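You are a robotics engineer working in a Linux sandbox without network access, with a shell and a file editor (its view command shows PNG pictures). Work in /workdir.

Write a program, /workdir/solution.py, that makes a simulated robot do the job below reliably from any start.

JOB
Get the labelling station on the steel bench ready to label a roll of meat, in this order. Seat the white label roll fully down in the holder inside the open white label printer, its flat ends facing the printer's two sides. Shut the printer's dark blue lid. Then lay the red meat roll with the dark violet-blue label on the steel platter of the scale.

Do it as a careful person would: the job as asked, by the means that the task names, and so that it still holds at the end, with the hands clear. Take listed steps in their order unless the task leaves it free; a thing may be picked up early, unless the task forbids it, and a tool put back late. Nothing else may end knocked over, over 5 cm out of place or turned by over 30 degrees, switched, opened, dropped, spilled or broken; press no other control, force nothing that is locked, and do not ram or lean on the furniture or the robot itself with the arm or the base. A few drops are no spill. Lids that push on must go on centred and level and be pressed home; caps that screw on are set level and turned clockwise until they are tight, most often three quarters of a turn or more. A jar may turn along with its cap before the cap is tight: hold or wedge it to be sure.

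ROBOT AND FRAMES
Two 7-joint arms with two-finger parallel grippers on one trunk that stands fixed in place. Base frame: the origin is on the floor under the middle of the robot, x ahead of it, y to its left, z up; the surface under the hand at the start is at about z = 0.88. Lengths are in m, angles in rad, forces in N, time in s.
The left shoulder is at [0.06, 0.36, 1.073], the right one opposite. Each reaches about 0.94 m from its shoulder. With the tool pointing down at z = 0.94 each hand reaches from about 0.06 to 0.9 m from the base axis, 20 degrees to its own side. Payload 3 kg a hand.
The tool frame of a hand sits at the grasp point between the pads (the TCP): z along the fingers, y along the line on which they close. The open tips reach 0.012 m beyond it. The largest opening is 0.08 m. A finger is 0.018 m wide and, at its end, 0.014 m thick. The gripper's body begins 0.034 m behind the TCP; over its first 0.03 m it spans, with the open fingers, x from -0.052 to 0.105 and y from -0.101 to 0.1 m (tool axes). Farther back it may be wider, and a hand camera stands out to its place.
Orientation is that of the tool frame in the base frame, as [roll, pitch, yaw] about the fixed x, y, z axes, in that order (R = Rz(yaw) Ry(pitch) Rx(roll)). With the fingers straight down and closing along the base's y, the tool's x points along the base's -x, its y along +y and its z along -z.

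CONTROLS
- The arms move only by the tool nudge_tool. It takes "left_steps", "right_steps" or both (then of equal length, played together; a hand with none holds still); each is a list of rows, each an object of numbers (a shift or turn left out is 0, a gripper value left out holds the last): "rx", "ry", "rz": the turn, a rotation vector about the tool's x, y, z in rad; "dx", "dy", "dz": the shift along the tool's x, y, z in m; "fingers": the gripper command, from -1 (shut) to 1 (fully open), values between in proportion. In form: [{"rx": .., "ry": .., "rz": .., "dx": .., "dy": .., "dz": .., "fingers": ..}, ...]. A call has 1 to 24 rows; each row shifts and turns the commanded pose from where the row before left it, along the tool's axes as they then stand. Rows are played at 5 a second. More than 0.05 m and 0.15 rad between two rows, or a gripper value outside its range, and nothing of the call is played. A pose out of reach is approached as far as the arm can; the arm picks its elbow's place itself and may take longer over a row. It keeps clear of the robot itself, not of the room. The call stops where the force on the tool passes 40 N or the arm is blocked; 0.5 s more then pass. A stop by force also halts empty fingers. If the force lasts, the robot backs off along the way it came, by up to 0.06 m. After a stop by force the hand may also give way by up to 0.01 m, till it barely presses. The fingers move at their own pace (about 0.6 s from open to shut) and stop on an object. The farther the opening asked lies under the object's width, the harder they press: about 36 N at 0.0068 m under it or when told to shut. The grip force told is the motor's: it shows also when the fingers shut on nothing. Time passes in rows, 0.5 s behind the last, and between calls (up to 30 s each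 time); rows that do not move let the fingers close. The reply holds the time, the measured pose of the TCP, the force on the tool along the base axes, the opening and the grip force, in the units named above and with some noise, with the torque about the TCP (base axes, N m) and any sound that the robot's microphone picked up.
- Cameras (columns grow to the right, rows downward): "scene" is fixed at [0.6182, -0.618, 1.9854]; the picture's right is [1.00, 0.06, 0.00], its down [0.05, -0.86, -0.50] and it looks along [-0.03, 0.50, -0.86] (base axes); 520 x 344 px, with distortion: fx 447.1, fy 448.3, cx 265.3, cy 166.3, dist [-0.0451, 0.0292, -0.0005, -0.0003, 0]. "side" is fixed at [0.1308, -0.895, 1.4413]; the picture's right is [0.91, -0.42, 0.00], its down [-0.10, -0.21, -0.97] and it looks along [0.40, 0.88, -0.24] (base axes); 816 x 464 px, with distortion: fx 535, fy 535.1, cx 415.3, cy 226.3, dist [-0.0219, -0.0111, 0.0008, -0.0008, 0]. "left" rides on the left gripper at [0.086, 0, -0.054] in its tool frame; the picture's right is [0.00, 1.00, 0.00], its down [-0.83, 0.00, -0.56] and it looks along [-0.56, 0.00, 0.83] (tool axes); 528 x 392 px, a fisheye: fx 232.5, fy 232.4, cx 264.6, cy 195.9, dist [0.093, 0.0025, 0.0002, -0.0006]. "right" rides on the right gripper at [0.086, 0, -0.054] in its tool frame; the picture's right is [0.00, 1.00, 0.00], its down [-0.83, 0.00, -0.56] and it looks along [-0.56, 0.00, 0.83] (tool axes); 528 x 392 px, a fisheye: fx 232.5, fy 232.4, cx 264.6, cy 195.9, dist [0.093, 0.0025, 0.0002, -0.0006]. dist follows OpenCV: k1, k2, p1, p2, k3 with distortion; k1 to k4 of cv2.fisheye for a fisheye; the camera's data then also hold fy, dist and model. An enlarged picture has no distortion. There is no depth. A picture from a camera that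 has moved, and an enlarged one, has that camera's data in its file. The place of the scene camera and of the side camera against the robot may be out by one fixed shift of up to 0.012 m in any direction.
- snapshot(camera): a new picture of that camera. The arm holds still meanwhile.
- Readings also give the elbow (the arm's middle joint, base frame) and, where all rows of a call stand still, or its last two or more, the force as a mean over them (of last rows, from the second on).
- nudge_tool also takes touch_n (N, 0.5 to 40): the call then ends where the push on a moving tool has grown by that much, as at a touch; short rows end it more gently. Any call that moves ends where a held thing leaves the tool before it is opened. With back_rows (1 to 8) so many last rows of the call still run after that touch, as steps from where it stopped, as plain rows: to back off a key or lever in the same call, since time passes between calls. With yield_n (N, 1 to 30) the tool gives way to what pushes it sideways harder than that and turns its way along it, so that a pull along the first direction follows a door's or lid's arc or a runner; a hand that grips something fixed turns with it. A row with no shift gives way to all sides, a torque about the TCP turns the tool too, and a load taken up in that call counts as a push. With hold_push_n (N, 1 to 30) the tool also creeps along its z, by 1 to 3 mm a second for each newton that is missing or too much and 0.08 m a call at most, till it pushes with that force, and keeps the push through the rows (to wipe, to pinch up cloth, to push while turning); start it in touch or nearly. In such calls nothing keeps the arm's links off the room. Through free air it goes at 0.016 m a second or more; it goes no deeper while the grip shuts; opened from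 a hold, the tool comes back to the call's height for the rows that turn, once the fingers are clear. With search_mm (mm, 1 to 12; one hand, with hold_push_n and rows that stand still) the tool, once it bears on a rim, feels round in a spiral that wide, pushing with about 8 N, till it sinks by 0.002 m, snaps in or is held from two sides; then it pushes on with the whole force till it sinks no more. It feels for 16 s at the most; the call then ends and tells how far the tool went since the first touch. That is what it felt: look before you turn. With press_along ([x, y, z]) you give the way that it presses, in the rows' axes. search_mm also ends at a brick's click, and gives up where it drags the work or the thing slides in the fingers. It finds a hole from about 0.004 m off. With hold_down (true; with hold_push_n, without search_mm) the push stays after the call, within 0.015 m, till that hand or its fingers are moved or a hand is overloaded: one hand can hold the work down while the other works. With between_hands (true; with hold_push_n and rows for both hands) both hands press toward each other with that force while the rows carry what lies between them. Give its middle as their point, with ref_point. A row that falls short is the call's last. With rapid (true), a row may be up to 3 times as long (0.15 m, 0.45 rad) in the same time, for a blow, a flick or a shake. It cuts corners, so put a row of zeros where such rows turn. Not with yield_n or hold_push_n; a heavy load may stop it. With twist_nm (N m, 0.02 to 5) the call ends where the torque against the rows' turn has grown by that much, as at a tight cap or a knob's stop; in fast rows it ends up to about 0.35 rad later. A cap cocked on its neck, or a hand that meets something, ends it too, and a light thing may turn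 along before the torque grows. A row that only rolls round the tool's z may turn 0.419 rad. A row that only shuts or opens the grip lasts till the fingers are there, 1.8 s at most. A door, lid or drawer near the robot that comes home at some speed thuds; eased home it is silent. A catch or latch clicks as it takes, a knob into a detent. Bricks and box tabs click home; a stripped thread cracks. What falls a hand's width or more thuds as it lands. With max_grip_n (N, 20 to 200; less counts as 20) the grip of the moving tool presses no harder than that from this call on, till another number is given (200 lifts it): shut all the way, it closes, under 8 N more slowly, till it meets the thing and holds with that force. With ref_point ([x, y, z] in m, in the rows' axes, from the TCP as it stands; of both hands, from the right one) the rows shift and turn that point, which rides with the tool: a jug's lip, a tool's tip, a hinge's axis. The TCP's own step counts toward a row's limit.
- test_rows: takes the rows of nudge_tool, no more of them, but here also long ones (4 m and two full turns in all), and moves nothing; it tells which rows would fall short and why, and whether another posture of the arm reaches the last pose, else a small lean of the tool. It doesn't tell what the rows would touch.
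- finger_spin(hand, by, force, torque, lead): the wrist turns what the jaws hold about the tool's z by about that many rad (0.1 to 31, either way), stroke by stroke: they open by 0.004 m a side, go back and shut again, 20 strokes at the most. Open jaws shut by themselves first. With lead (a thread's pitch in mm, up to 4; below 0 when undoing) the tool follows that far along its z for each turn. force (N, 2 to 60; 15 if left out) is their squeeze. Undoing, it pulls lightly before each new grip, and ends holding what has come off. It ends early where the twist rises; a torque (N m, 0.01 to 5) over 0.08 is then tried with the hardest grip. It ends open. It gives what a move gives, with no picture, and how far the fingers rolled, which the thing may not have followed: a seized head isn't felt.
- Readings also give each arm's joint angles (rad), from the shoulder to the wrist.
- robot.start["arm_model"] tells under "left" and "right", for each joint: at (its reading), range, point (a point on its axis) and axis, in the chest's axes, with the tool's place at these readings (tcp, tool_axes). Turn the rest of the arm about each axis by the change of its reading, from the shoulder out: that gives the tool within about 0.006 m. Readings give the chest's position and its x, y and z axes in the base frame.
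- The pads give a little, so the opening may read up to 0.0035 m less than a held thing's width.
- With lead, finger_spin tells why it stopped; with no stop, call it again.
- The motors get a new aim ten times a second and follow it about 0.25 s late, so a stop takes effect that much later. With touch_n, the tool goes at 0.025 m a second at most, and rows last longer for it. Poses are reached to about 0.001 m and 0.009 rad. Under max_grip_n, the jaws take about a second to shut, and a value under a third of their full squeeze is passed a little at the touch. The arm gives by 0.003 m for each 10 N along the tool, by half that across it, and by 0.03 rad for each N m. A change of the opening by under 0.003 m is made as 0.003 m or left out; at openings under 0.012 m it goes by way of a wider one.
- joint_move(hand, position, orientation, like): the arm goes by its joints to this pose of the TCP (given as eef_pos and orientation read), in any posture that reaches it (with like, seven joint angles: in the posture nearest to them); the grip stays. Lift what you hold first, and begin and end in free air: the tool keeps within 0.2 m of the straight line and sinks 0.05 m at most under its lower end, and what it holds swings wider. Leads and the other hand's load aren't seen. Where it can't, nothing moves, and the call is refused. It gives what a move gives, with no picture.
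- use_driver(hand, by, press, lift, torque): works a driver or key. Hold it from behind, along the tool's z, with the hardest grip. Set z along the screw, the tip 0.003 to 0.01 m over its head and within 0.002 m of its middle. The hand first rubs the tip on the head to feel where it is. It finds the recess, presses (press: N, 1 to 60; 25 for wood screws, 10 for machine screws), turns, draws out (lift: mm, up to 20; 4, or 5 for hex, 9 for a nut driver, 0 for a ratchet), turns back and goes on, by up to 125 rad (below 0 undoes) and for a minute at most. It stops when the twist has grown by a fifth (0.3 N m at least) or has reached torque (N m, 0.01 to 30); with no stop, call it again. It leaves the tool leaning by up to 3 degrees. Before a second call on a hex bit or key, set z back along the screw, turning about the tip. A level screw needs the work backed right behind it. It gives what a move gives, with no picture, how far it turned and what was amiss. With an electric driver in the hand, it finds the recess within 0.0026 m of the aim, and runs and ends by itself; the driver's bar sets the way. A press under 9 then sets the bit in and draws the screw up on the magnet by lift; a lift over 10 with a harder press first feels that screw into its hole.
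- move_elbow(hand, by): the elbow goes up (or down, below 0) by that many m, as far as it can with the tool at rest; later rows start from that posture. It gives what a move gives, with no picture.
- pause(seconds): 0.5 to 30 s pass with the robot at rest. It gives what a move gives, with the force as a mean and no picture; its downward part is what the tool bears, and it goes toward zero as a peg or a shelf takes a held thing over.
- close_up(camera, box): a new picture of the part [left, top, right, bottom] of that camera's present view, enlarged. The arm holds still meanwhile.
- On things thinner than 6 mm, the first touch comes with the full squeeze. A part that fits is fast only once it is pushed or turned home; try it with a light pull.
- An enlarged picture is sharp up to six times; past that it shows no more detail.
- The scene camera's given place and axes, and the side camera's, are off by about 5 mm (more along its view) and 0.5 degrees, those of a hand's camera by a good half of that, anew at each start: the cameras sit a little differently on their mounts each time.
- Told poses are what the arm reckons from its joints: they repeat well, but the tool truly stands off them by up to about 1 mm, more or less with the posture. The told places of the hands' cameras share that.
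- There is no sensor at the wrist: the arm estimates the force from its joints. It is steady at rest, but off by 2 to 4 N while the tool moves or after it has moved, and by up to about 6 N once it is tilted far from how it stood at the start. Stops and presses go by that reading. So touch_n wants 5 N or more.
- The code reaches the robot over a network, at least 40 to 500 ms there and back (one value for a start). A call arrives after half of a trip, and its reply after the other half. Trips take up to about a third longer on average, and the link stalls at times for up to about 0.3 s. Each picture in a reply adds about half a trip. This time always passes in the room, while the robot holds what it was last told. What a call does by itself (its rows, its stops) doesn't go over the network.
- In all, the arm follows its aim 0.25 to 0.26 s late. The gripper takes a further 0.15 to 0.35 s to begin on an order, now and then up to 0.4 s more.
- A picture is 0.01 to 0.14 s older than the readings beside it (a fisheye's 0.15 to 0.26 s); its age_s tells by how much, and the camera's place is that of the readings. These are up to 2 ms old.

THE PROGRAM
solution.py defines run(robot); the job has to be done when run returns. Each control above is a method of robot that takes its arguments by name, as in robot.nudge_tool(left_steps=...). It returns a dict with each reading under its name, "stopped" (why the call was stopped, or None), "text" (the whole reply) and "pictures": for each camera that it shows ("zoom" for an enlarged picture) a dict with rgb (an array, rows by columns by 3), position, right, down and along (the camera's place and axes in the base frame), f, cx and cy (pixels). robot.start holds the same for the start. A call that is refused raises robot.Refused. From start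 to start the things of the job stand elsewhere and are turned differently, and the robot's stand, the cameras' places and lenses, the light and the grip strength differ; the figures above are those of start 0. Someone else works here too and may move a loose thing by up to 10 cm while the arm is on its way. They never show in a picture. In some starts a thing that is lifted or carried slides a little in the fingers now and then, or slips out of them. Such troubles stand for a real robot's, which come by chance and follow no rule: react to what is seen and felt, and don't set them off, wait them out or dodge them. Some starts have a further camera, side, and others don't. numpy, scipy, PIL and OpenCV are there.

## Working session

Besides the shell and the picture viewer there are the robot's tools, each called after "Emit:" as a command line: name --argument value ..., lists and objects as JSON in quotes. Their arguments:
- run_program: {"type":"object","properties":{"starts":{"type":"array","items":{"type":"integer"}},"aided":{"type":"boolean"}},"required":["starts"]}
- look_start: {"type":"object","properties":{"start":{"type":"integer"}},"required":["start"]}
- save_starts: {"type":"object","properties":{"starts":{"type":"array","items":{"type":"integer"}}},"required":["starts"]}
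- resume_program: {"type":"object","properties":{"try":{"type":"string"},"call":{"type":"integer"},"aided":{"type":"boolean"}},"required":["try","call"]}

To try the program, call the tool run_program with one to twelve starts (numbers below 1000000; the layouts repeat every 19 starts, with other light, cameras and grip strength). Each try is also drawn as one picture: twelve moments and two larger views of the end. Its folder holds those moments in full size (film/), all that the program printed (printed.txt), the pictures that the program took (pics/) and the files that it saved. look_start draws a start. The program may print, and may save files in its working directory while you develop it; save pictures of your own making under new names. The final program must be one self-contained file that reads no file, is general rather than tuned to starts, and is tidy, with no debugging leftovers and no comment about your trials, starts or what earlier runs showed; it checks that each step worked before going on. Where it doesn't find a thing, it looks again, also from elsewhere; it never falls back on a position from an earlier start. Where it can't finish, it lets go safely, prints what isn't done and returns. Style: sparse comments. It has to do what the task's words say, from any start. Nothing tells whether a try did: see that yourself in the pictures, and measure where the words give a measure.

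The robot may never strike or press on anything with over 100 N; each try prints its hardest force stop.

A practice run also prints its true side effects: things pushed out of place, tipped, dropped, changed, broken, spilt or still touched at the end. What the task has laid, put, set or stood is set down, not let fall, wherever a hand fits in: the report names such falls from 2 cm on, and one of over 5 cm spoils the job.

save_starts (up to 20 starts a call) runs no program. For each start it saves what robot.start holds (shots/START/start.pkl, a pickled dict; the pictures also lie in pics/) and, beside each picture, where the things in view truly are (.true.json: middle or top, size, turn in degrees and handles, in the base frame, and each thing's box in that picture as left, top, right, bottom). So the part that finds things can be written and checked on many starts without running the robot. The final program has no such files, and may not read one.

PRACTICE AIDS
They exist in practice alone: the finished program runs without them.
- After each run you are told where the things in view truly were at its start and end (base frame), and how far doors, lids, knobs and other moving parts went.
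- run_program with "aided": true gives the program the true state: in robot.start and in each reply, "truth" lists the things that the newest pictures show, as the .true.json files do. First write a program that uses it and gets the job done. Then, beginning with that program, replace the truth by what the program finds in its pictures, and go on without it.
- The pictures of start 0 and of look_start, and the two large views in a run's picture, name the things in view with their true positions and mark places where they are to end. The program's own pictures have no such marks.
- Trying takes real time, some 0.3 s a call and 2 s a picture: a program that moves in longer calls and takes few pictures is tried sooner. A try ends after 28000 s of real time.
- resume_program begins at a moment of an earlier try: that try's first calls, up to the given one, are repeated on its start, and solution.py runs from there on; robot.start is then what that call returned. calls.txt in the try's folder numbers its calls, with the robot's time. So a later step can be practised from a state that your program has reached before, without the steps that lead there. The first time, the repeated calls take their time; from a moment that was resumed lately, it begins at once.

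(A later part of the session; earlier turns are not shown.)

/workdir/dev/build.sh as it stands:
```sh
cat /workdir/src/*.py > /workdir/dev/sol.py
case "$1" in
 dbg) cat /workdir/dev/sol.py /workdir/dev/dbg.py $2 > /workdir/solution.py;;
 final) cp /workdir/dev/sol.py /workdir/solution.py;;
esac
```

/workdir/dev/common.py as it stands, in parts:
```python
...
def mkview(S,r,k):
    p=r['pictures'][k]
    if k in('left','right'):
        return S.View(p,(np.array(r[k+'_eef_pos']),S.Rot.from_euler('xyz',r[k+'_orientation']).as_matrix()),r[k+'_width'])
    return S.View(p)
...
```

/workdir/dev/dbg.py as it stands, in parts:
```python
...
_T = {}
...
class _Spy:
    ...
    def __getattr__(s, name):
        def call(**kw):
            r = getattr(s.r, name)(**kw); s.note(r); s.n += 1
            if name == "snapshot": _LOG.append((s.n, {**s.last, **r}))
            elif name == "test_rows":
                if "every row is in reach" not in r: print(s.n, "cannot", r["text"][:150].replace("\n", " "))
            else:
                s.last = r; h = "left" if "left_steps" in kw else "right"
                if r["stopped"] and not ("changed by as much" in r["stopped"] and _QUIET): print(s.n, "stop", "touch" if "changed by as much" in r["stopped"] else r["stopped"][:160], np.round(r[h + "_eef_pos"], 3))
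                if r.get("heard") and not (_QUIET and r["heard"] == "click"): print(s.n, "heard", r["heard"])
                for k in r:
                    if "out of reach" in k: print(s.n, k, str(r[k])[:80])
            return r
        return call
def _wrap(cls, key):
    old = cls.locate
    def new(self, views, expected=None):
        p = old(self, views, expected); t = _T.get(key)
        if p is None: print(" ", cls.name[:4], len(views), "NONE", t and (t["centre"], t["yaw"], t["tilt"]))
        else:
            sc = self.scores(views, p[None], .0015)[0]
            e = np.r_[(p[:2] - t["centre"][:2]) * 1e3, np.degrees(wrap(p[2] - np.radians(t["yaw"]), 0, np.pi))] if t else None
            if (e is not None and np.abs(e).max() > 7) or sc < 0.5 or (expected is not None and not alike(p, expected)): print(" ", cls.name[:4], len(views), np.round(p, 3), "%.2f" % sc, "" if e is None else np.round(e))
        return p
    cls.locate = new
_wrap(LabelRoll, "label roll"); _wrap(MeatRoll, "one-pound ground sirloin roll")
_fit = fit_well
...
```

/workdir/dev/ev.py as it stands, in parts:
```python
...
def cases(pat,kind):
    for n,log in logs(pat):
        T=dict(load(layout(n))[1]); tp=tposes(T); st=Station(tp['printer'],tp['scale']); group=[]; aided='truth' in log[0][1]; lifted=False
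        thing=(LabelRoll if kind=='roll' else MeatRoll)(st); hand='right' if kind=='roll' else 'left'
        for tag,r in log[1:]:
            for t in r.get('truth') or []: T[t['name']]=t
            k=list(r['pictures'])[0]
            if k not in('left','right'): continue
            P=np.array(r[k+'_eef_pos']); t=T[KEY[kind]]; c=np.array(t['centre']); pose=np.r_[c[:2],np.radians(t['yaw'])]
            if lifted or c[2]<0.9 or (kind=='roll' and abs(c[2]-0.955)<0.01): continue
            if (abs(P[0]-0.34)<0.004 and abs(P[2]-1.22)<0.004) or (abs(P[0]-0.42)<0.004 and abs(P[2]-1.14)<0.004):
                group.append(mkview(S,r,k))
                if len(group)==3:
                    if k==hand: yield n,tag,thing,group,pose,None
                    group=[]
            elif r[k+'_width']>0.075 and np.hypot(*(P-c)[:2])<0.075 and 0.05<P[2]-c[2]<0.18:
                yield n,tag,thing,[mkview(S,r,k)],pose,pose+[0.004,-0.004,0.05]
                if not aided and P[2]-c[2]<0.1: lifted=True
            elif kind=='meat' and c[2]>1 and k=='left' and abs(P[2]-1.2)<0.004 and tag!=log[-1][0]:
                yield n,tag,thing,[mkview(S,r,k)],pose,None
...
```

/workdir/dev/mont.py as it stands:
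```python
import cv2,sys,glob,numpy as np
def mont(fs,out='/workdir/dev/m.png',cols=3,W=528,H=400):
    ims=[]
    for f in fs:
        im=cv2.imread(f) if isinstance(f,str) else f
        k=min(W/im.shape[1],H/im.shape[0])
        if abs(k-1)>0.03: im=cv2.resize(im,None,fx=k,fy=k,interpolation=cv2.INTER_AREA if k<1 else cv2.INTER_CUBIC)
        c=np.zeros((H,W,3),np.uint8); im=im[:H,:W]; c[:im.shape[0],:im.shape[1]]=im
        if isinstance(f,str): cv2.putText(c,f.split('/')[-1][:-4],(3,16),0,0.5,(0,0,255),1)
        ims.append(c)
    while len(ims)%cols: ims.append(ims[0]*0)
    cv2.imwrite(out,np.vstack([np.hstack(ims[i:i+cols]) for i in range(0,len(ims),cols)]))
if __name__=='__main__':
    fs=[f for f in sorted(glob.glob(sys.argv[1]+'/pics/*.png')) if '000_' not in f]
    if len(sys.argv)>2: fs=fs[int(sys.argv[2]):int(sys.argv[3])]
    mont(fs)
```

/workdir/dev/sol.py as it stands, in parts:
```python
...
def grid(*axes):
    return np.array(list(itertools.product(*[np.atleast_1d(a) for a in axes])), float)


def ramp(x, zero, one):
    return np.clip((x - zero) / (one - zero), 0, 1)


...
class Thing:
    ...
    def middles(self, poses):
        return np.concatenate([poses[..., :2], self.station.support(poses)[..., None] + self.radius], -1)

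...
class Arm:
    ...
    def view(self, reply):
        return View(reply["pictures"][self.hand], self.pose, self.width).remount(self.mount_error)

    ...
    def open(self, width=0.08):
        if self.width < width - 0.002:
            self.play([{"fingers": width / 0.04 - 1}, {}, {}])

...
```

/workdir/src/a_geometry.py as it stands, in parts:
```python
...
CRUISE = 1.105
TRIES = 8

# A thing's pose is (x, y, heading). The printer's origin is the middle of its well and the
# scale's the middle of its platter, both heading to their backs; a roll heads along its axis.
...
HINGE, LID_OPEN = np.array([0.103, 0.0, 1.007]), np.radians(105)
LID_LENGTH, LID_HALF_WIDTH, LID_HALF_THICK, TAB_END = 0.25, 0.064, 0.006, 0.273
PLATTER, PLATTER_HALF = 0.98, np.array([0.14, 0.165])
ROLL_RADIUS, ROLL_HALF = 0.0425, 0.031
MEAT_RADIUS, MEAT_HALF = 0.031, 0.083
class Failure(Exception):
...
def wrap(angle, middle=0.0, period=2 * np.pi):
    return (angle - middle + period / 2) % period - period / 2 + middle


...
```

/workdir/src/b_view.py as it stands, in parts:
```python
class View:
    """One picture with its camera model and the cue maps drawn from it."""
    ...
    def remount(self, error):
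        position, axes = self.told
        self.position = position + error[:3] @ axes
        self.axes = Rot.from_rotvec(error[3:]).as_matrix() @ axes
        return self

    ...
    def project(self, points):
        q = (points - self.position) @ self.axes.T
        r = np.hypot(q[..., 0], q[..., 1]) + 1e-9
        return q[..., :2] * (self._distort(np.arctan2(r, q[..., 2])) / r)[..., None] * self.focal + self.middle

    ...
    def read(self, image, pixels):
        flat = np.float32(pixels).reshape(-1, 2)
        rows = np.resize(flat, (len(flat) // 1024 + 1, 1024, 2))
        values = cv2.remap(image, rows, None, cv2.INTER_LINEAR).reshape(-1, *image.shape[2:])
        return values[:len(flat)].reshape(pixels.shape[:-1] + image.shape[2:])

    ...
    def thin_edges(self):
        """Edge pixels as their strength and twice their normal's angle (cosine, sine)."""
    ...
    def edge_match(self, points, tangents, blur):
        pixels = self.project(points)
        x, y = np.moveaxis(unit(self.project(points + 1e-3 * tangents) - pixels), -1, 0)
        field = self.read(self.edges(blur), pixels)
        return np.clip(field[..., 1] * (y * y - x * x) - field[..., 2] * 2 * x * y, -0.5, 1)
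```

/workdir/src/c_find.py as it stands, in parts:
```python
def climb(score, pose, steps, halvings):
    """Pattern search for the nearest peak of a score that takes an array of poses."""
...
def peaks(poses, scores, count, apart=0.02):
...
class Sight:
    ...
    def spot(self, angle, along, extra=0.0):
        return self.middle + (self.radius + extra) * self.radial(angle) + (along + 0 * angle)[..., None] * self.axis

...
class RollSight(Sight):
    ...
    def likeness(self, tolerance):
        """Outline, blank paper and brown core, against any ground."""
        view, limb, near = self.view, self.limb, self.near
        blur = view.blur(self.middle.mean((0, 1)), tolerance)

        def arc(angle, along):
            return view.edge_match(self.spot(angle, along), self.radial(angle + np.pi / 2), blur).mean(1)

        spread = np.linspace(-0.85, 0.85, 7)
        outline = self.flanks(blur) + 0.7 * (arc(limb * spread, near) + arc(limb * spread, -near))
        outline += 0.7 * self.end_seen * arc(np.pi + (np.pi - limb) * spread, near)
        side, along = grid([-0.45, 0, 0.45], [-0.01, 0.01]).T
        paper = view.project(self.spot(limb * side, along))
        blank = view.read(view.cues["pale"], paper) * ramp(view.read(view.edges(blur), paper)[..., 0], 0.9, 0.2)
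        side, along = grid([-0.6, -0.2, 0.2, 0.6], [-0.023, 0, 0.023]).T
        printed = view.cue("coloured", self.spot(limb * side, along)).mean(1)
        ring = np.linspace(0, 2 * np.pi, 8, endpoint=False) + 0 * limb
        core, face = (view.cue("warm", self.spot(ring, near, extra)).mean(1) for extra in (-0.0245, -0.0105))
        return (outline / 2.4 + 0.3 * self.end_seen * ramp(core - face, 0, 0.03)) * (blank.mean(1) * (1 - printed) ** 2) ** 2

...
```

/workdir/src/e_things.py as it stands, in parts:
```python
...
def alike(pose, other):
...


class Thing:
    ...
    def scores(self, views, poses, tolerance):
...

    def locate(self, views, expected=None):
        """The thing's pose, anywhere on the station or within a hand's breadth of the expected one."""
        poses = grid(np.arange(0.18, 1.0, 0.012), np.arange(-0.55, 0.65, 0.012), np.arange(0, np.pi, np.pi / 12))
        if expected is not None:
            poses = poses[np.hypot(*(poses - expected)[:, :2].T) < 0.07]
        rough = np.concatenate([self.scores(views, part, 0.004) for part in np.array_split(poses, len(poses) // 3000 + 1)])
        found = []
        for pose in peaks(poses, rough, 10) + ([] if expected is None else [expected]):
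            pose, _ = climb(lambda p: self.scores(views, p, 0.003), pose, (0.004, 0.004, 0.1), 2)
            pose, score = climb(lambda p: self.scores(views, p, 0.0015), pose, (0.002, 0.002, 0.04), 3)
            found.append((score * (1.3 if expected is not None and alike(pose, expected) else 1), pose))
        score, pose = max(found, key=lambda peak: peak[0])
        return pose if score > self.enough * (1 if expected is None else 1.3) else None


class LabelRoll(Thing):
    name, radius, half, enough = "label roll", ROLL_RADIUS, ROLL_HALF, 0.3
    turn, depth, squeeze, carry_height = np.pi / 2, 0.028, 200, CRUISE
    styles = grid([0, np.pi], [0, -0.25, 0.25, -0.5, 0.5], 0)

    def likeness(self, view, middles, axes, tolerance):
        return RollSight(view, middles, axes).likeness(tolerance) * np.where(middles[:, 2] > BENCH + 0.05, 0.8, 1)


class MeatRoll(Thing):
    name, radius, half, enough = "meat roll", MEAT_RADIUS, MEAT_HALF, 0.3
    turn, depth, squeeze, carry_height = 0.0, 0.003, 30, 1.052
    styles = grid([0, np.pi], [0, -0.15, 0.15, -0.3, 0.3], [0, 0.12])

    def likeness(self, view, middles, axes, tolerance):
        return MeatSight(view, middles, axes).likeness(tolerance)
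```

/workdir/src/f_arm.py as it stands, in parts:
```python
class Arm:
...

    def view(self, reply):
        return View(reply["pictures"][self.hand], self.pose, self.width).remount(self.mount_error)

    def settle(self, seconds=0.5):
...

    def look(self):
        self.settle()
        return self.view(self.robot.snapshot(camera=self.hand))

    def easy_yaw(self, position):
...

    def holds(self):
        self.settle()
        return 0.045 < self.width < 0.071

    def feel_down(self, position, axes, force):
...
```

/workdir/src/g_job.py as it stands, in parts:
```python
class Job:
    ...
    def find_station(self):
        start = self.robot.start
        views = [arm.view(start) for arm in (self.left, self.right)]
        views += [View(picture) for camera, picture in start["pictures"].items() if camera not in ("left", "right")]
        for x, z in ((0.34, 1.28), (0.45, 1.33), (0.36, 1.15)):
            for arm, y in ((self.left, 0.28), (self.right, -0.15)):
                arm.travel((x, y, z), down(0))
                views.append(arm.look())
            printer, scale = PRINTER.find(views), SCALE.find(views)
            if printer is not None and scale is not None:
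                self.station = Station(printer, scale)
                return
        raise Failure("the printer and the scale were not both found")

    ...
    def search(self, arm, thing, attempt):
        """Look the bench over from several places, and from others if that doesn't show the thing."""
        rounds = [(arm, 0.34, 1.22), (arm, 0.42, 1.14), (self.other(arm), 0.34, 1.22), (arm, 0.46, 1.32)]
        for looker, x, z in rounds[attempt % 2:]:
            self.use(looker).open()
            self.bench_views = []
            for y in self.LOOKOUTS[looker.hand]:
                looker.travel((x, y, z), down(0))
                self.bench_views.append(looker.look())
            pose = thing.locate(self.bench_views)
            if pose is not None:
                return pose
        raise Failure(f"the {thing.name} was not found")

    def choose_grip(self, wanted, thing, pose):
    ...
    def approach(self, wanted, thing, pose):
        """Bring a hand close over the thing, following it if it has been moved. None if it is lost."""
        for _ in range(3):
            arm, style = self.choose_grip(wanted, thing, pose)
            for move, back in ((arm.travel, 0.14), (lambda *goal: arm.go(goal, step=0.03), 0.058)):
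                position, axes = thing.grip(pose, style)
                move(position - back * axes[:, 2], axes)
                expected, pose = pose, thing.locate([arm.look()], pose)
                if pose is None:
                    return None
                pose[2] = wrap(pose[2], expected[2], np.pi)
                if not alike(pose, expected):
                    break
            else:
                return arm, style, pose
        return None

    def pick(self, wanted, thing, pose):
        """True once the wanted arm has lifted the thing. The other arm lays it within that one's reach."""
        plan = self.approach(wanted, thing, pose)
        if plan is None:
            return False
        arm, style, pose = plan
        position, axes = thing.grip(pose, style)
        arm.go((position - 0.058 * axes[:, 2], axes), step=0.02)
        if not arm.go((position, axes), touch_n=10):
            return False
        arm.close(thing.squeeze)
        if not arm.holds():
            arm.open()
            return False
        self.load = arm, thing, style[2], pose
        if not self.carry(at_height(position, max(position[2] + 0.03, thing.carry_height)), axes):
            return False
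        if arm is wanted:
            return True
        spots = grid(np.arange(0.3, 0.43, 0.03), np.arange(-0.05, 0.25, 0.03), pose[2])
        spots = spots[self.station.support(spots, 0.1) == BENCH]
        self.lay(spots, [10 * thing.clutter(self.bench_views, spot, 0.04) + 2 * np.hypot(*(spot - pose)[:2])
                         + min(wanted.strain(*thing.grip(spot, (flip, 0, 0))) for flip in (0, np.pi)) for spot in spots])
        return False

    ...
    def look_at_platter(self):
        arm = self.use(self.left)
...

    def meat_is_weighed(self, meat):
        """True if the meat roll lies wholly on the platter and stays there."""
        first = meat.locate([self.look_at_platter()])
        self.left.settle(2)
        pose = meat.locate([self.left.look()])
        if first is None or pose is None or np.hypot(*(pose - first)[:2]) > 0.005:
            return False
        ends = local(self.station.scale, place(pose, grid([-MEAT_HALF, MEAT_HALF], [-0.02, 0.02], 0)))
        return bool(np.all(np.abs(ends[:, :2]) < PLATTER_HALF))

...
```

View /workdir/dev/m.png

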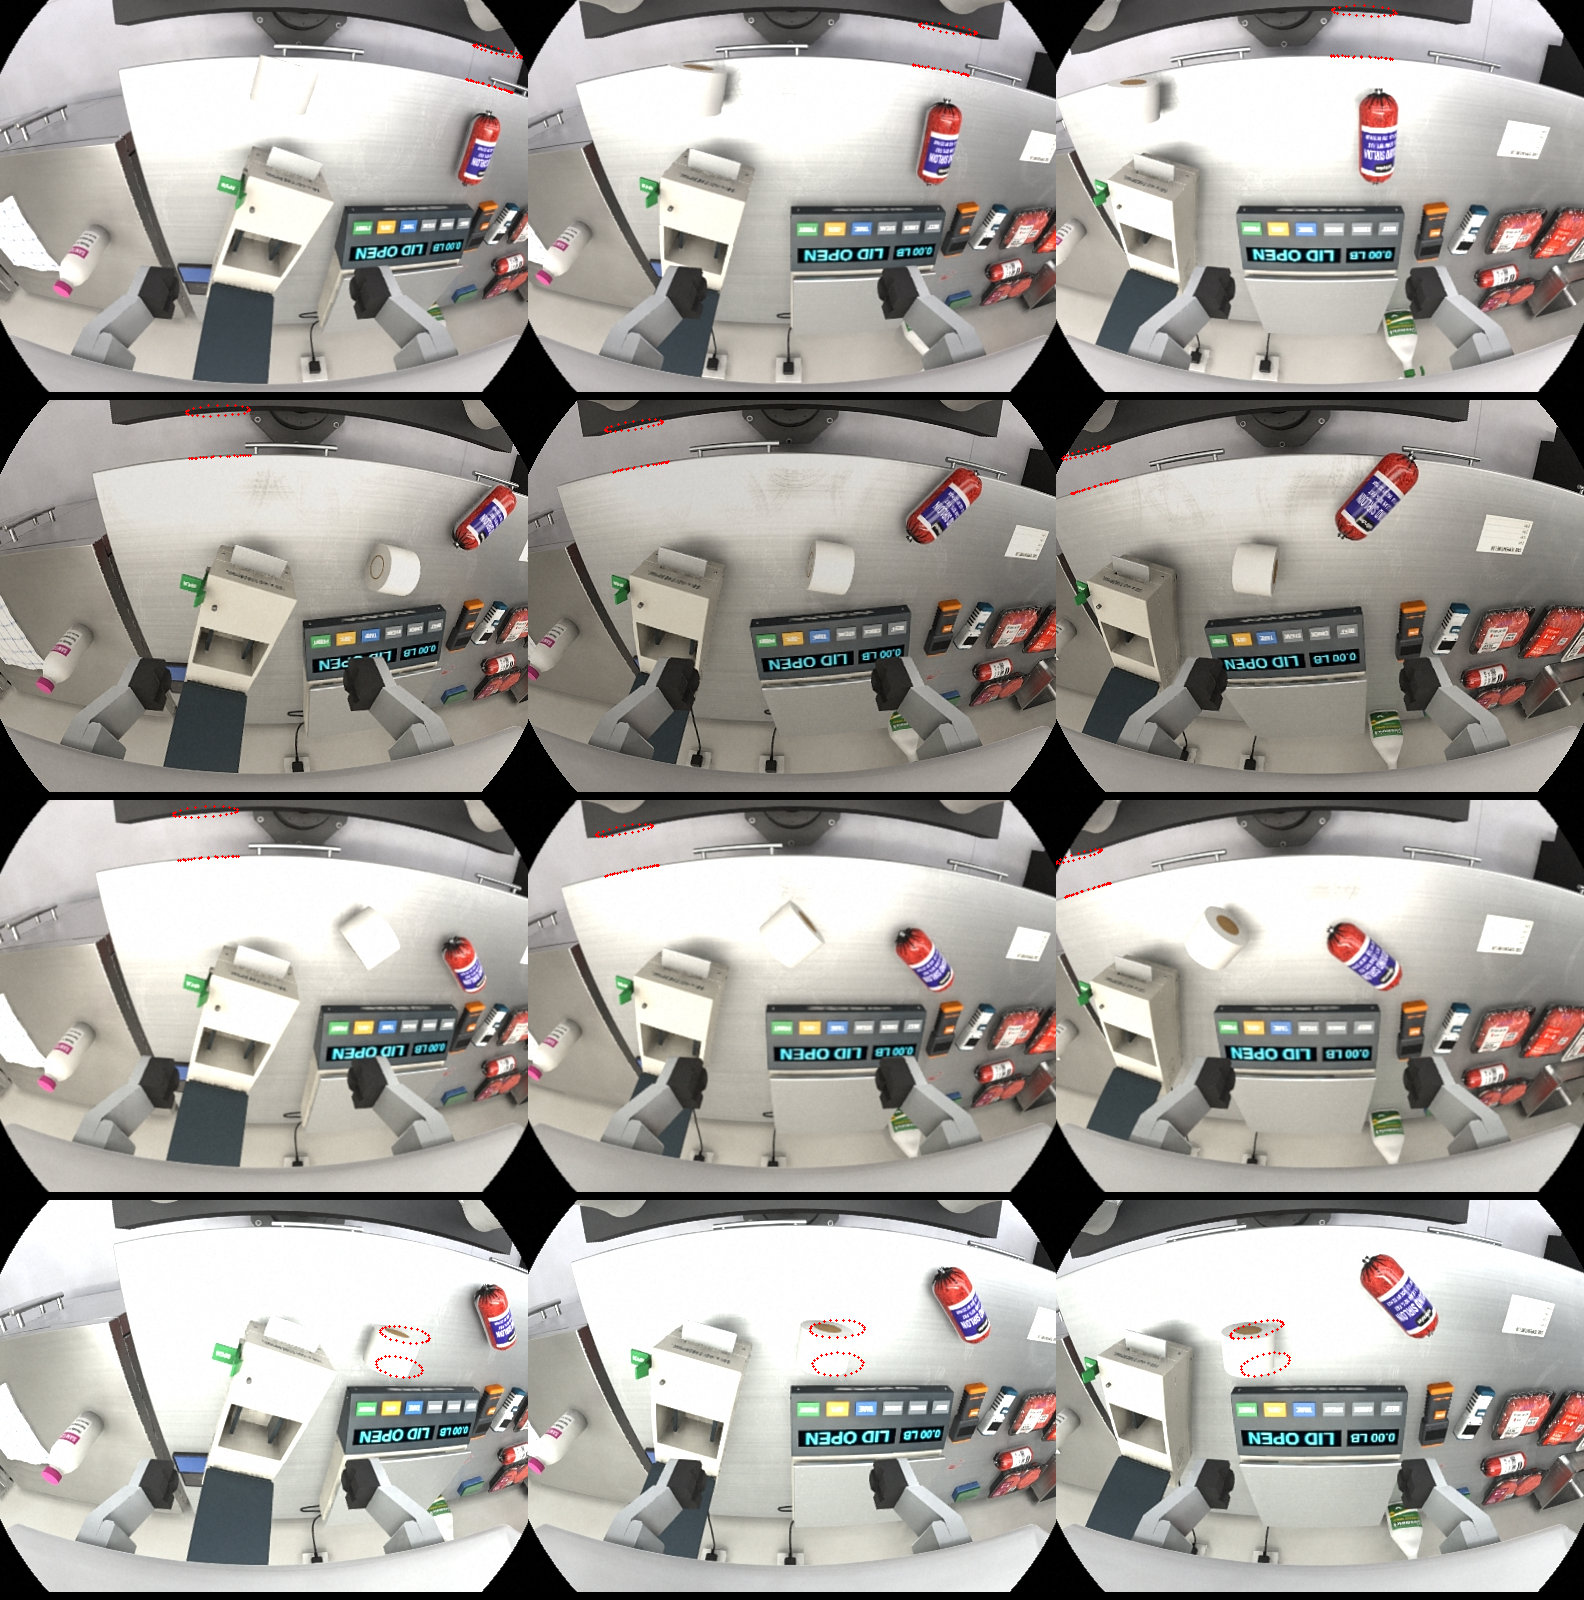

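```bash
cd /workdir && python3 - <<'EOF'
s=open('src/c_find.py').read()
s=s.replace('''        outline = self.flanks(blur) + 0.7 * (arc(limb * spread, near) + arc(limb * spread, -near))
        outline += 0.7 * self.end_seen * arc(np.pi + (np.pi - limb) * spread, near)
''','''        ends = arc(limb * spread, near) + arc(limb * spread, -near) + self.end_seen * arc(np.pi + (np.pi - limb) * spread, near)
        flanks = self.flanks(blur)
        outline = (flanks + 0.7 * ends) * ramp(np.minimum(flanks, ends / 2), -0.25, 0.3)
''')
open('src/c_find.py','w').write(s)
EOF
sh dev/build.sh && LOW=0.45 python3 dev/ev.py roll '011*' '009*' '010*' '008*' '007*' 2>&1 | tail -50
```

```text
011_start39 28 wide3 true 0.39 false 0.27 err 2 3 0 (false at 0.43)
011_start39 32 hover true 0.57 false 0.55 err -1 0 -2 (false at 0.01)
011_start39 35 hover true 0.51 false 0.37 err -2 -3 1 (false at 0.01)
011_start39 47 wide3 true 0.27 false 0.17 err 1 3 2 (false at 0.25)
011_start39 51 hover true 0.59 false 0.45 err -1 1 -1 (false at 0.01)
011_start39 54 hover true 0.51 false 0.38 err -1 -2 1 (false at 0.02)
011_start39 79 hover true 0.52 false 0.49 err -1 2 -3 (false at 0.00)
011_start39 82 hover true 0.48 false 0.54 err -1 -8 8 (false at 0.02)
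011_start40 32 hover true 0.37 false 0.21 err 1 -1 1 (false at 0.07)
011_start40 35 hover true 0.57 false 0.47 err 1 -2 2 (false at 0.01)
011_start40 73 hover true 0.79 false 0.56 err -1 1 0 (false at 0.00)
011_start42 36 hover true 0.67 false 0.48 err 0 3 0 (false at 0.01)
011_start42 70 wide3 true 0.34 false 0.13 err 3 1 5 (false at 0.27)
011_start42 74 hover true 0.37 false 0.36 err 0 7 -2 (false at 0.01)
011_start42 77 hover true 0.54 false 0.40 err -1 3 -2 (false at 0.02)
011_start45 36 hover true 0.58 false 0.55 err -4 2 -1 (false at 0.01)
011_start45 69 hover true 0.63 false 0.47 err -0 2 1 (false at 0.01)
011_start48 35 hover true 0.67 false 0.47 err -0 3 1 (false at 0.00)
009_start35 33 hover true 0.53 false 0.45 err 4 3 -0 (false at 0.01)
010_start109 35 hover true 0.67 false 0.59 err -1 0 -1 (false at 0.01)
010_start112 32 hover true 0.52 false 0.46 err -0 -3 1 (false at 0.01)
010_start113 28 wide3 true 0.89 false 0.27 err -8 4 -1 (false at 0.01)
010_start113 32 hover true 0.60 false 0.44 err 5 -1 2 (false at 0.01)
010_start113 35 hover true 0.55 false 0.54 err 3 -0 -0 (false at 0.00)
008_start20 32 hover true 0.53 false 0.58 err -1 6 -5 (false at 0.01)
007_start10 r_low hover true 0.59 false 0.52 err -1 -2 1 (false at 0.01)
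007_start6 r_high hover true 0.52 false 0.48 err -2 -2 -2 (false at 0.01)
007_start6 r_low hover true 0.51 false 0.47 err 0 -2 -0 (false at 0.01)
007_start7 r_low hover true 0.62 false 0.48 err -2 -0 0 (false at 0.00)
007_start8 r_low hover true 0.58 false 0.46 err 1 -0 -1 (false at 0.01)
007_start9 r_low hover true 0.77 false 0.56 err -2 -2 -1 (false at 0.01)
wide3 25 true min/med 0.27 0.85 false med/max 0.26 0.35 err mean [0.3 1.7 0.1] sd [3.2 2.2 1.4]
hover 65 true min/med 0.37 0.66 false med/max 0.45 0.59 err mean [-0.2  0.3  0.1] sd [2.  2.7 1.6]
46s
```

```bash
cd /workdir && cat > dev/t14.py <<'EOF'
import sys; sys.path.insert(0,'/workdir/dev')
from ev import *
from mont import mont
ims=[]
for n,tag in (('011_start39',28),('011_start39',82),('011_start40',32),('010_start112',32)):
    for c in cases(n,'roll'):
        if c[1]!=tag: continue
        for v in c[3][:2]:
            p=np.int32(v.project(c[2].middles(c[4]))); x0,y0=max(p[0]-90,0),max(p[1]-70,0); sl=np.s_[y0:y0+140,x0:x0+180]
            g=v.rgb[:,:,::-1][sl]; ims+=[np.uint8(np.clip((np.float32(g)-190)*4,0,255)),np.uint8(np.dstack([v.thin_edges[sl][...,0]]*3)*255)]
mont(ims,cols=4,W=396,H=308)
EOF
python3 dev/t14.py
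```

```text
(no output)
```

View /workdir/dev/m.png

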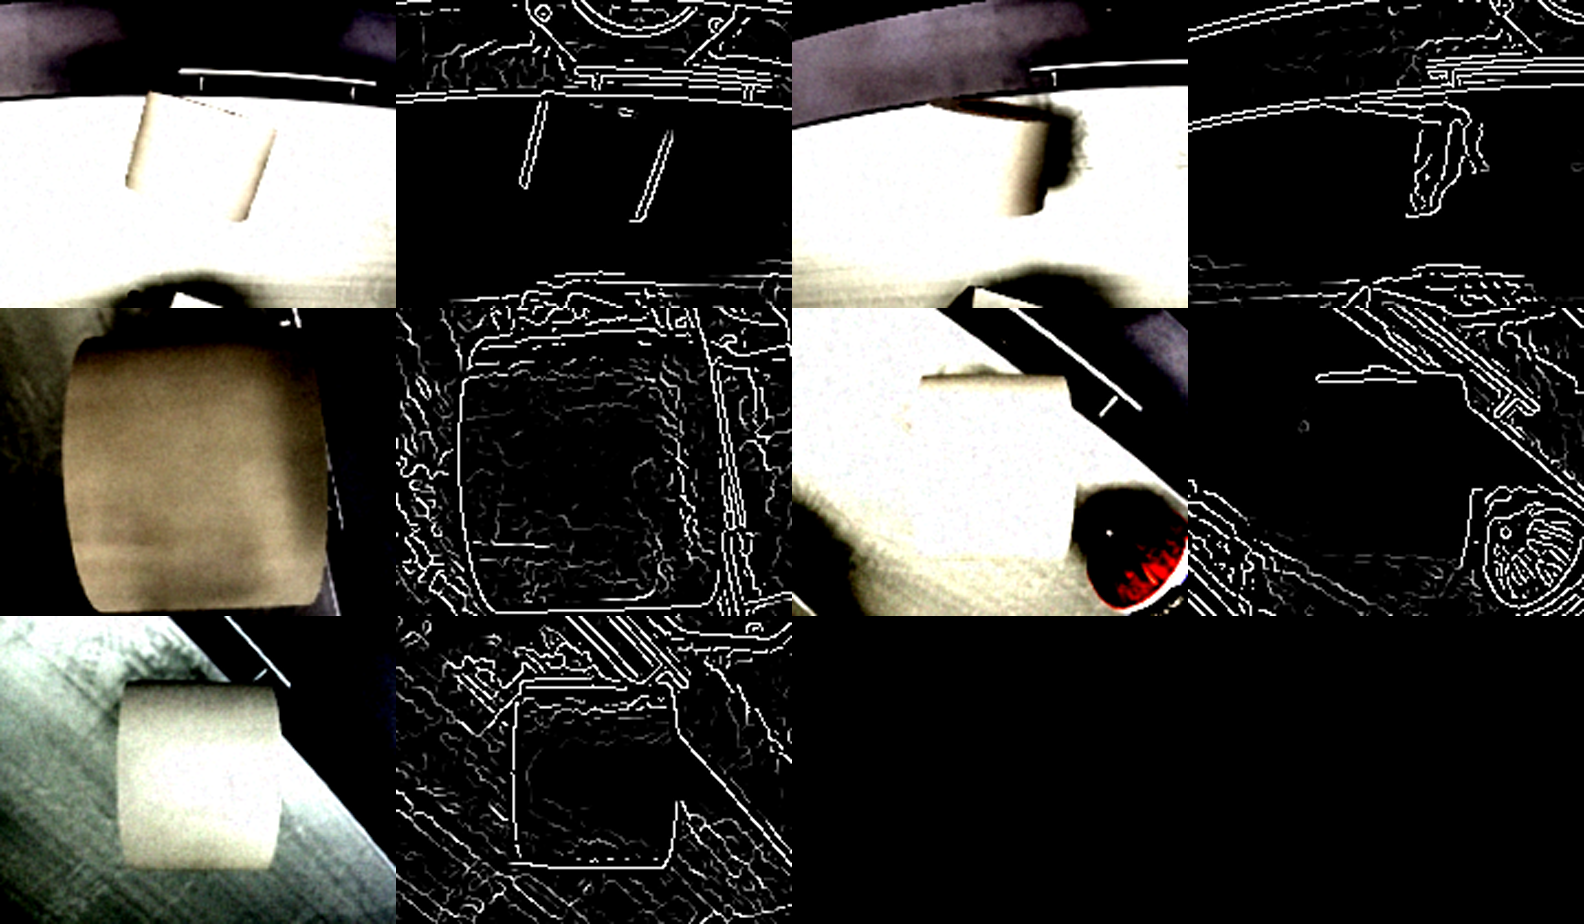

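```bash
cd /workdir && sed -n 28,36p runs/011_start40/calls.txt | cut -c1-150; cat > solution.py <<'EOF'
import cv2, numpy as np
def run(robot):
    a = robot.snapshot(camera="right")["pictures"]["right"]
    cv2.imwrite("a.png", a["rgb"][:, :, ::-1])
    b = robot.close_up(camera="right", box=[164, 70, 364, 220])["pictures"]
    print({k: {j: v for j, v in p.items() if j != "rgb"} for k, p in b.items()})
    cv2.imwrite("b.png", b["zoom"]["rgb"][:, :, ::-1]); print(b["zoom"]["rgb"].shape)
EOF
```

```text
28 33.0 s snapshot
29 35.3 s test_rows
30 37.2 s nudge_tool
31 38.2 s pause
32 38.3 s snapshot
33 39.8 s nudge_tool
34 40.9 s pause
35 40.9 s snapshot
36 42.0 s nudge_tool
```

Emit:
resume_program --try "011_start40" --call 32

```text
start 40: the program ran to its end; ended at 39 s after 2 calls; force stops 0; side effects: none; picture: runs/012_start40/film.png
truly, at the start (base frame, m): label roll middle [0.301, -0.014, 0.923], turned 126.0 degrees; label bay top [0.567, -0.128, 0.911], turned -110.0 degrees; printer lid middle [0.695, -0.175, 1.131], turned to 105.0 degrees (shut 0.0, open 105.0); one-pound ground sirloin roll middle [0.301, 0.136, 0.911], turned 88.0 degrees; scale platter top [0.816, 0.221, 0.98], turned -90.0 degrees; lid release middle [0.429, -0.159, 0.997], turned to -0.0 degrees (shut 0.0, open 14.0)
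truly, at the end (base frame, m): label roll middle [0.301, -0.014, 0.923], turned 126.0 degrees; printer lid middle [0.695, -0.175, 1.131], turned to 105.0 degrees (shut 0.0, open 105.0); one-pound ground sirloin roll middle [0.301, 0.136, 0.911], turned 88.0 degrees; scale platter top [0.816, 0.221, 0.98], turned -90.0 degrees; lid release middle [0.429, -0.159, 0.997], turned to -0.0 degrees (shut 0.0, open 14.0); lid spring pin middle [0.461, -0.138, 1.001], slid to 0.007 (shut -0.001, open 0.007); print key middle [0.567, 0.081, 0.931], slid to -0.0 (shut 0.0, open 0.002); label printer middle [0.563, -0.131, 0.94], turned -110.0 degrees; sale key middle [0.567, 0.136, 0.931], slid to -0.0 (shut 0.0, open 0.002); tare key middle [0.567, 0.191, 0.931], slid to -0.0 (shut 0.0, open 0.002); right drawer middle [0.447, -0.01, 0.745], slid to 0.0 (shut 0.0, open 0.4); steak key middle [0.567, 0.246, 0.931], slid to -0.0 (shut 0.0, open 0.002); log card middle [0.38, 0.65, 0.88], turned -90.0 degrees; chuck key middle [0.567, 0.301, 0.931], slid to -0.0 (shut 0.0, open 0.002)
truly, parts that move: printer lid turns from 0 (shut) to 105 (open) degrees: 105 at the start, 105 to 105 on the way, 105 at the end; lid release turns from 0 (shut) to 14 (open) degrees: -0 at the start, -0 to -0 on the way, -0 at the end; chuck key slides from 0 (shut) to 2 (open) mm: -0 at the start, -0 to -0 on the way, -0 at the end; steak key slides from 0 (shut) to 2 (open) mm: -0 at the start, -0 to -0 on the way, -0 at the end; beef key slides from 0 (shut) to 2 (open) mm: -0 at the start, -0 to -0 on the way, -0 at the end; tare key slides from 0 (shut) to 2 (open) mm: -0 at the start, -0 to -0 on the way, -0 at the end; sale key slides from 0 (shut) to 2 (open) mm: -0 at the start, -0 to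 -0 on the way, -0 at the end; print key slides from 0 (shut) to 2 (open) mm: -0 at the start, -0 to -0 on the way, -0 at the end
{'zoom': {'position': array([ 0.2328, -0.063 ,  1.1446]), 'right': array([-0.5875,  0.8092,  0.002 ]), 'down': array([0.6701, 0.4851, 0.5619]), 'along': array([ 0.4537,  0.3314, -0.8273]), 'f': 542.3, 'cx': 265.6, 'cy': 400.7, 'age_s': 0.172}}
(528, 528, 3)
```

```bash
cd /workdir && sh dev/build.sh final && python3 -c "
import sys; sys.path.insert(0,'dev')
from mont import mont
mont(['runs/012_start40/a.png','runs/012_start40/b.png'],cols=2)"
```

```text
(no output)
```

View /workdir/dev/m.png

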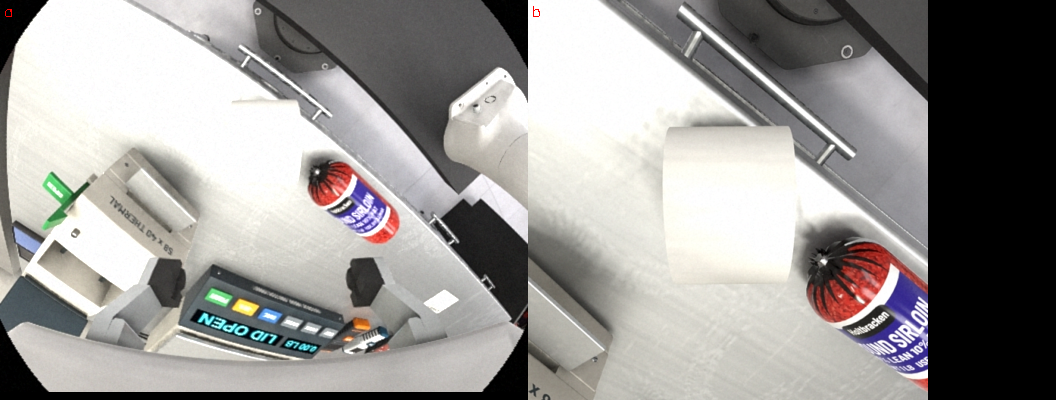

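```bash
cd /workdir && python3 - <<'EOF'
s=open('src/c_find.py').read()
s=s.replace('''        flanks = self.flanks(blur)
        outline = (flanks + 0.7 * ends) * ramp(np.minimum(flanks, ends / 2), -0.25, 0.3)
''','''        side, end = grid([-1, 1], [-1, 1]).T
        corners = self.spot(limb * side, end * self.half)
        overruns = [view.edge_match(corners + 0.016 * way, way, blur).mean(1) for way in (end[:, None] * self.axis, side[:, None] * self.across)]
        outline = self.flanks(blur) + 0.7 * ends - np.maximum(overruns, 0).sum(0)
''')
open('src/c_find.py','w').write(s)
EOF
sh dev/build.sh && LOW=0.45 python3 dev/ev.py roll '011*' '009*' '010*' '008*' '007*' 2>&1 | tail -50
```

```text
011_start39 28 wide3 true 0.42 false 0.25 err 3 2 -1 (false at 0.44)
011_start39 32 hover true 0.54 false 0.53 err -1 0 -2 (false at 0.01)
011_start39 47 wide3 true 0.29 false 0.19 err 1 3 2 (false at 0.25)
011_start39 51 hover true 0.57 false 0.45 err -1 1 -2 (false at 0.01)
011_start39 54 hover true 0.48 false 0.39 err -2 -3 1 (false at 0.01)
011_start39 79 hover true 0.52 false 0.49 err -1 2 -3 (false at 0.00)
011_start39 82 hover true 0.44 false 0.47 err -1 -9 9 (false at 0.02)
011_start40 32 hover true 0.28 false 0.24 err -0 -2 -1 (false at 0.06)
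011_start40 35 hover true 0.57 false 0.45 err 1 -2 2 (false at 0.01)
011_start42 70 wide3 true 0.32 false 0.16 err -1 1 -0 (false at 0.18)
011_start42 74 hover true 0.27 false 0.33 err 2 9 7 (false at 0.01)
011_start42 77 hover true 0.54 false 0.39 err -1 3 -2 (false at 0.04)
011_start45 36 hover true 0.56 false 0.55 err -4 2 -2 (false at 0.01)
011_start45 69 hover true 0.62 false 0.44 err -0 2 1 (false at 0.00)
011_start48 35 hover true 0.64 false 0.47 err -1 3 2 (false at 0.00)
009_start35 33 hover true 0.53 false 0.44 err 4 3 -1 (false at 0.01)
010_start108 33 hover true 0.50 false 0.36 err -0 -7 2 (false at 0.01)
010_start109 35 hover true 0.67 false 0.58 err -1 0 -1 (false at 0.01)
010_start112 32 hover true 0.41 false 0.44 err -1 -3 -1 (false at 0.01)
010_start113 28 wide3 true 0.86 false 0.29 err -8 5 -1 (false at 0.02)
010_start113 35 hover true 0.50 false 0.49 err 4 -1 4 (false at 0.01)
008_start20 32 hover true 0.53 false 0.57 err -1 6 -4 (false at 0.01)
007_start10 r_low hover true 0.53 false 0.47 err -1 -2 1 (false at 0.01)
007_start6 r_high hover true 0.47 false 0.48 err -2 -2 -3 (false at 0.01)
007_start6 r_low hover true 0.47 false 0.43 err -0 -4 -4 (false at 0.00)
007_start8 r_low hover true 0.51 false 0.44 err 1 -0 0 (false at 0.01)
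007_start9 r_low hover true 0.69 false 0.48 err -1 -2 -2 (false at 0.00)
wide3 25 true min/med 0.29 0.82 false med/max 0.29 0.44 err mean [ 0.2  1.8 -0. ] sd [3.2 2.1 1.1]
hover 65 true min/med 0.27 0.63 false med/max 0.42 0.58 err mean [-0.2  0.3  0.1] sd [2.  2.9 2. ]
57s
```

```bash
cd /workdir && python3 - <<'EOF'
s=open('src/c_find.py').read()
i=s.index("        side, end = grid([-1, 1], [-1, 1]).T"); j=s.index("        side, along = grid([-0.45, 0, 0.45]")
s=s[:i]+'''        flanks = self.flanks(blur)
        outline = (flanks + 0.7 * ends) * ramp(flanks, -0.25, 0.3)
'''+s[j:]
open('src/c_find.py','w').write(s)
EOF
sh dev/build.sh && LOW=0.45 python3 dev/ev.py roll '011*' '009*' '010*' '008*' '007*' 2>&1 | grep -v "false at 0.0[012]"
```

```text
011_start39 28 wide3 true 0.43 false 0.30 err 2 3 0 (false at 0.13)
011_start39 47 wide3 true 0.27 false 0.18 err 1 3 2 (false at 0.25)
011_start39 75 wide3 true 0.46 false 0.33 err 1 3 -1 (false at 0.13)
011_start42 70 wide3 true 0.34 false 0.18 err 3 1 5 (false at 0.19)
010_start113 28 wide3 true 0.89 false 0.31 err -8 4 -1 (false at 0.40)
wide3 25 true min/med 0.27 0.85 false med/max 0.30 0.38 err mean [0.4 1.8 0.2] sd [3.2 2.1 1.4]
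hover 65 true min/med 0.37 0.66 false med/max 0.45 0.59 err mean [-0.2  0.4  0. ] sd [2.  2.6 1.6]
46s
```

```bash
cd /workdir && python3 - <<'EOF'
def sub(f,a,b,n=1):
    s=open(f).read(); assert s.count(a)>=1,(f,a); open(f,'w').write(s.replace(a,b))
f='src/e_things.py'
s=open(f).read(); i=s.index("    def locate("); j=s.index("class LabelRoll")
s=s[:i]+'''    def locate(self, views, expected=None):
        """The best match as (score, pose), anywhere on the station or near the expected pose."""
        poses = grid(np.arange(0.18, 1.0, 0.012), np.arange(-0.55, 0.65, 0.012), np.arange(0, np.pi, np.pi / 12))
        if expected is not None:
            poses = poses[np.hypot(*(poses - expected)[:, :2].T) < 0.07]
        rough = np.concatenate([self.scores(views, part, 0.004) for part in np.array_split(poses, len(poses) // 3000 + 1)])
        found = []
        for pose in peaks(poses, rough, 10) + ([] if expected is None else [expected]):
            pose, _ = climb(lambda p: self.scores(views, p, 0.003), pose, (0.004, 0.004, 0.1), 2)
            pose, score = climb(lambda p: self.scores(views, p, 0.0015), pose, (0.002, 0.002, 0.04), 3)
            found.append((score * (1 if expected is None or alike(pose, expected) else 0.8), pose))
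        return max(found, key=lambda peak: peak[0])


'''+s[j:]
s=s.replace('name, radius, half, enough = "label roll", ROLL_RADIUS, ROLL_HALF, 0.3','name, radius, half = "label roll", ROLL_RADIUS, ROLL_HALF')
s=s.replace('name, radius, half, enough = "meat roll", MEAT_RADIUS, MEAT_HALF, 0.3','name, radius, half = "meat roll", MEAT_RADIUS, MEAT_HALF')
open(f,'w').write(s)
sub('src/a_geometry.py',"TRIES = 8\n","TRIES = 8\nFAIR_MATCH, SURE_MATCH = 0.27, 0.42\n")
sub('src/a_geometry.py',"LID_LENGTH, LID_HALF_WIDTH, LID_HALF_THICK, TAB_END = 0.25, 0.064, 0.006, 0.273","LID_HALF_THICK, TAB_END = 0.006, 0.273")
f='src/f_arm.py'
sub(f,'''    def view(self, reply):
        return View(reply["pictures"][self.hand], self.pose, self.width).remount(self.mount_error)
''','''    def view(self, picture):
        return View(picture, self.pose, self.width).remount(self.mount_error)
''')
sub(f,'''        return self.view(self.robot.snapshot(camera=self.hand))
''','''        return self.view(self.robot.snapshot(camera=self.hand)["pictures"][self.hand])

    def inspect(self, point, reach):
        """The whole view and an enlargement round a point; that one has its own exposure, so white paper shows."""
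        view = self.look()
        half = reach * view.focal[0] / np.linalg.norm(point - view.position)
        box = np.clip(view.project(point) + [[-half], [half]], 0, view.rgb.shape[1::-1])
        return [view, self.view(self.robot.close_up(camera=self.hand, box=np.int32(box).ravel().tolist())["pictures"]["zoom"])]
''')
sub(f,'''    def holds(self):
        self.settle()
        return 0.045 < self.width < 0.071
''','''    def holds(self, least):
        self.settle()
        return least < self.width < 0.071
''')
f='src/g_job.py'
sub(f,"views = [arm.view(start) for arm in (self.left, self.right)]",'views = [arm.view(start["pictures"][arm.hand]) for arm in (self.left, self.right)]')
sub(f,'''        for looker, x, z in rounds[attempt % 2:]:
''','''        matches = []
        for looker, x, z in rounds[attempt % 2:]:
''')
sub(f,'''            pose = thing.locate(self.bench_views)
            if pose is not None:
                return pose
        raise Failure(f"the {thing.name} was not found")
''','''            matches.append(thing.locate(self.bench_views))
            if matches[-1][0] > SURE_MATCH:
                break
        score, pose = max(matches, key=lambda match: match[0])
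        if score < FAIR_MATCH:
            raise Failure(f"the {thing.name} was not found")
        return pose
''')
sub(f,'''                expected, pose = pose, thing.locate([arm.look()], pose)
                if pose is None:
                    return None
''','''                expected = pose
                score, pose = thing.locate(arm.inspect(thing.middles(pose), thing.half + 0.035), expected)
                if score < FAIR_MATCH:
                    return None
''')
sub(f,'''        if not arm.holds():
            arm.open()''','''        if not arm.holds(0.045):
            arm.open()''')
sub(f,'''        if not arm.holds():
            print(''','''        if not arm.holds(0.02):
            print(''')
sub(f,'''        first = meat.locate([self.look_at_platter()])
        self.left.settle(2)
        pose = meat.locate([self.left.look()])
        if first is None or pose is None or np.hypot(*(pose - first)[:2]) > 0.005:
''','''        _, first = meat.locate([self.look_at_platter()])
        self.left.settle(2)
        score, pose = meat.locate([self.left.look()], first)
        if score < FAIR_MATCH or np.hypot(*(pose - first)[:2]) > 0.005:
''')
# harness
f='dev/dbg.py'
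s=open(f).read(); i=s.index("def _wrap"); j=s.index("_wrap(LabelRoll")
s=s[:i]+'''def _wrap(cls, key):
    old = cls.locate
    def new(self, views, expected=None):
        sc, p = old(self, views, expected); t = _T.get(key)
        e = np.r_[(p[:2] - t["centre"][:2]) * 1e3, np.degrees(wrap(p[2] - np.radians(t["yaw"]), 0, np.pi))] if t else None
        if (e is not None and np.abs(e).max() > 7) or sc < 0.5 or (expected is not None and not alike(p, expected)):
            print(" ", cls.name[:4], len(views), np.round(p, 3), "%.2f" % sc, np.round([self.scores([v], p[None], .0015)[0] for v in views], 2), "" if e is None else np.round(e))
        return sc, p
    cls.locate = new
'''+s[j:]
s=s.replace('if name == "snapshot": _LOG','if name in ("snapshot", "close_up"): _LOG')
open(f,'w').write(s)
# evaluator: pair the enlargement with its picture
f='dev/ev.py'
sub(f,"        for tag,r in log[1:]:\n","        for i,(tag,r) in enumerate(log[1:],1):\n")
sub(f,"                yield n,tag,thing,[mkview(S,r,k)],pose,pose+[0.004,-0.004,0.05]\n","""                V=[mkview(S,r,k)]
                if i+1<len(log) and 'zoom' in log[i+1][1]['pictures']: V.append(mkview(S,{**r,'pictures':{k:log[i+1][1]['pictures']['zoom']}},k))
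                yield n,tag,thing,V[-1:] if os.environ.get('ZOOM') else V,pose,pose+[0.004,-0.004,0.05]
""")
EOF
sh dev/build.sh dbg "dev/fault.py dev/plan.py" && python3 -c "import solution"
```

```text
(no output)
```

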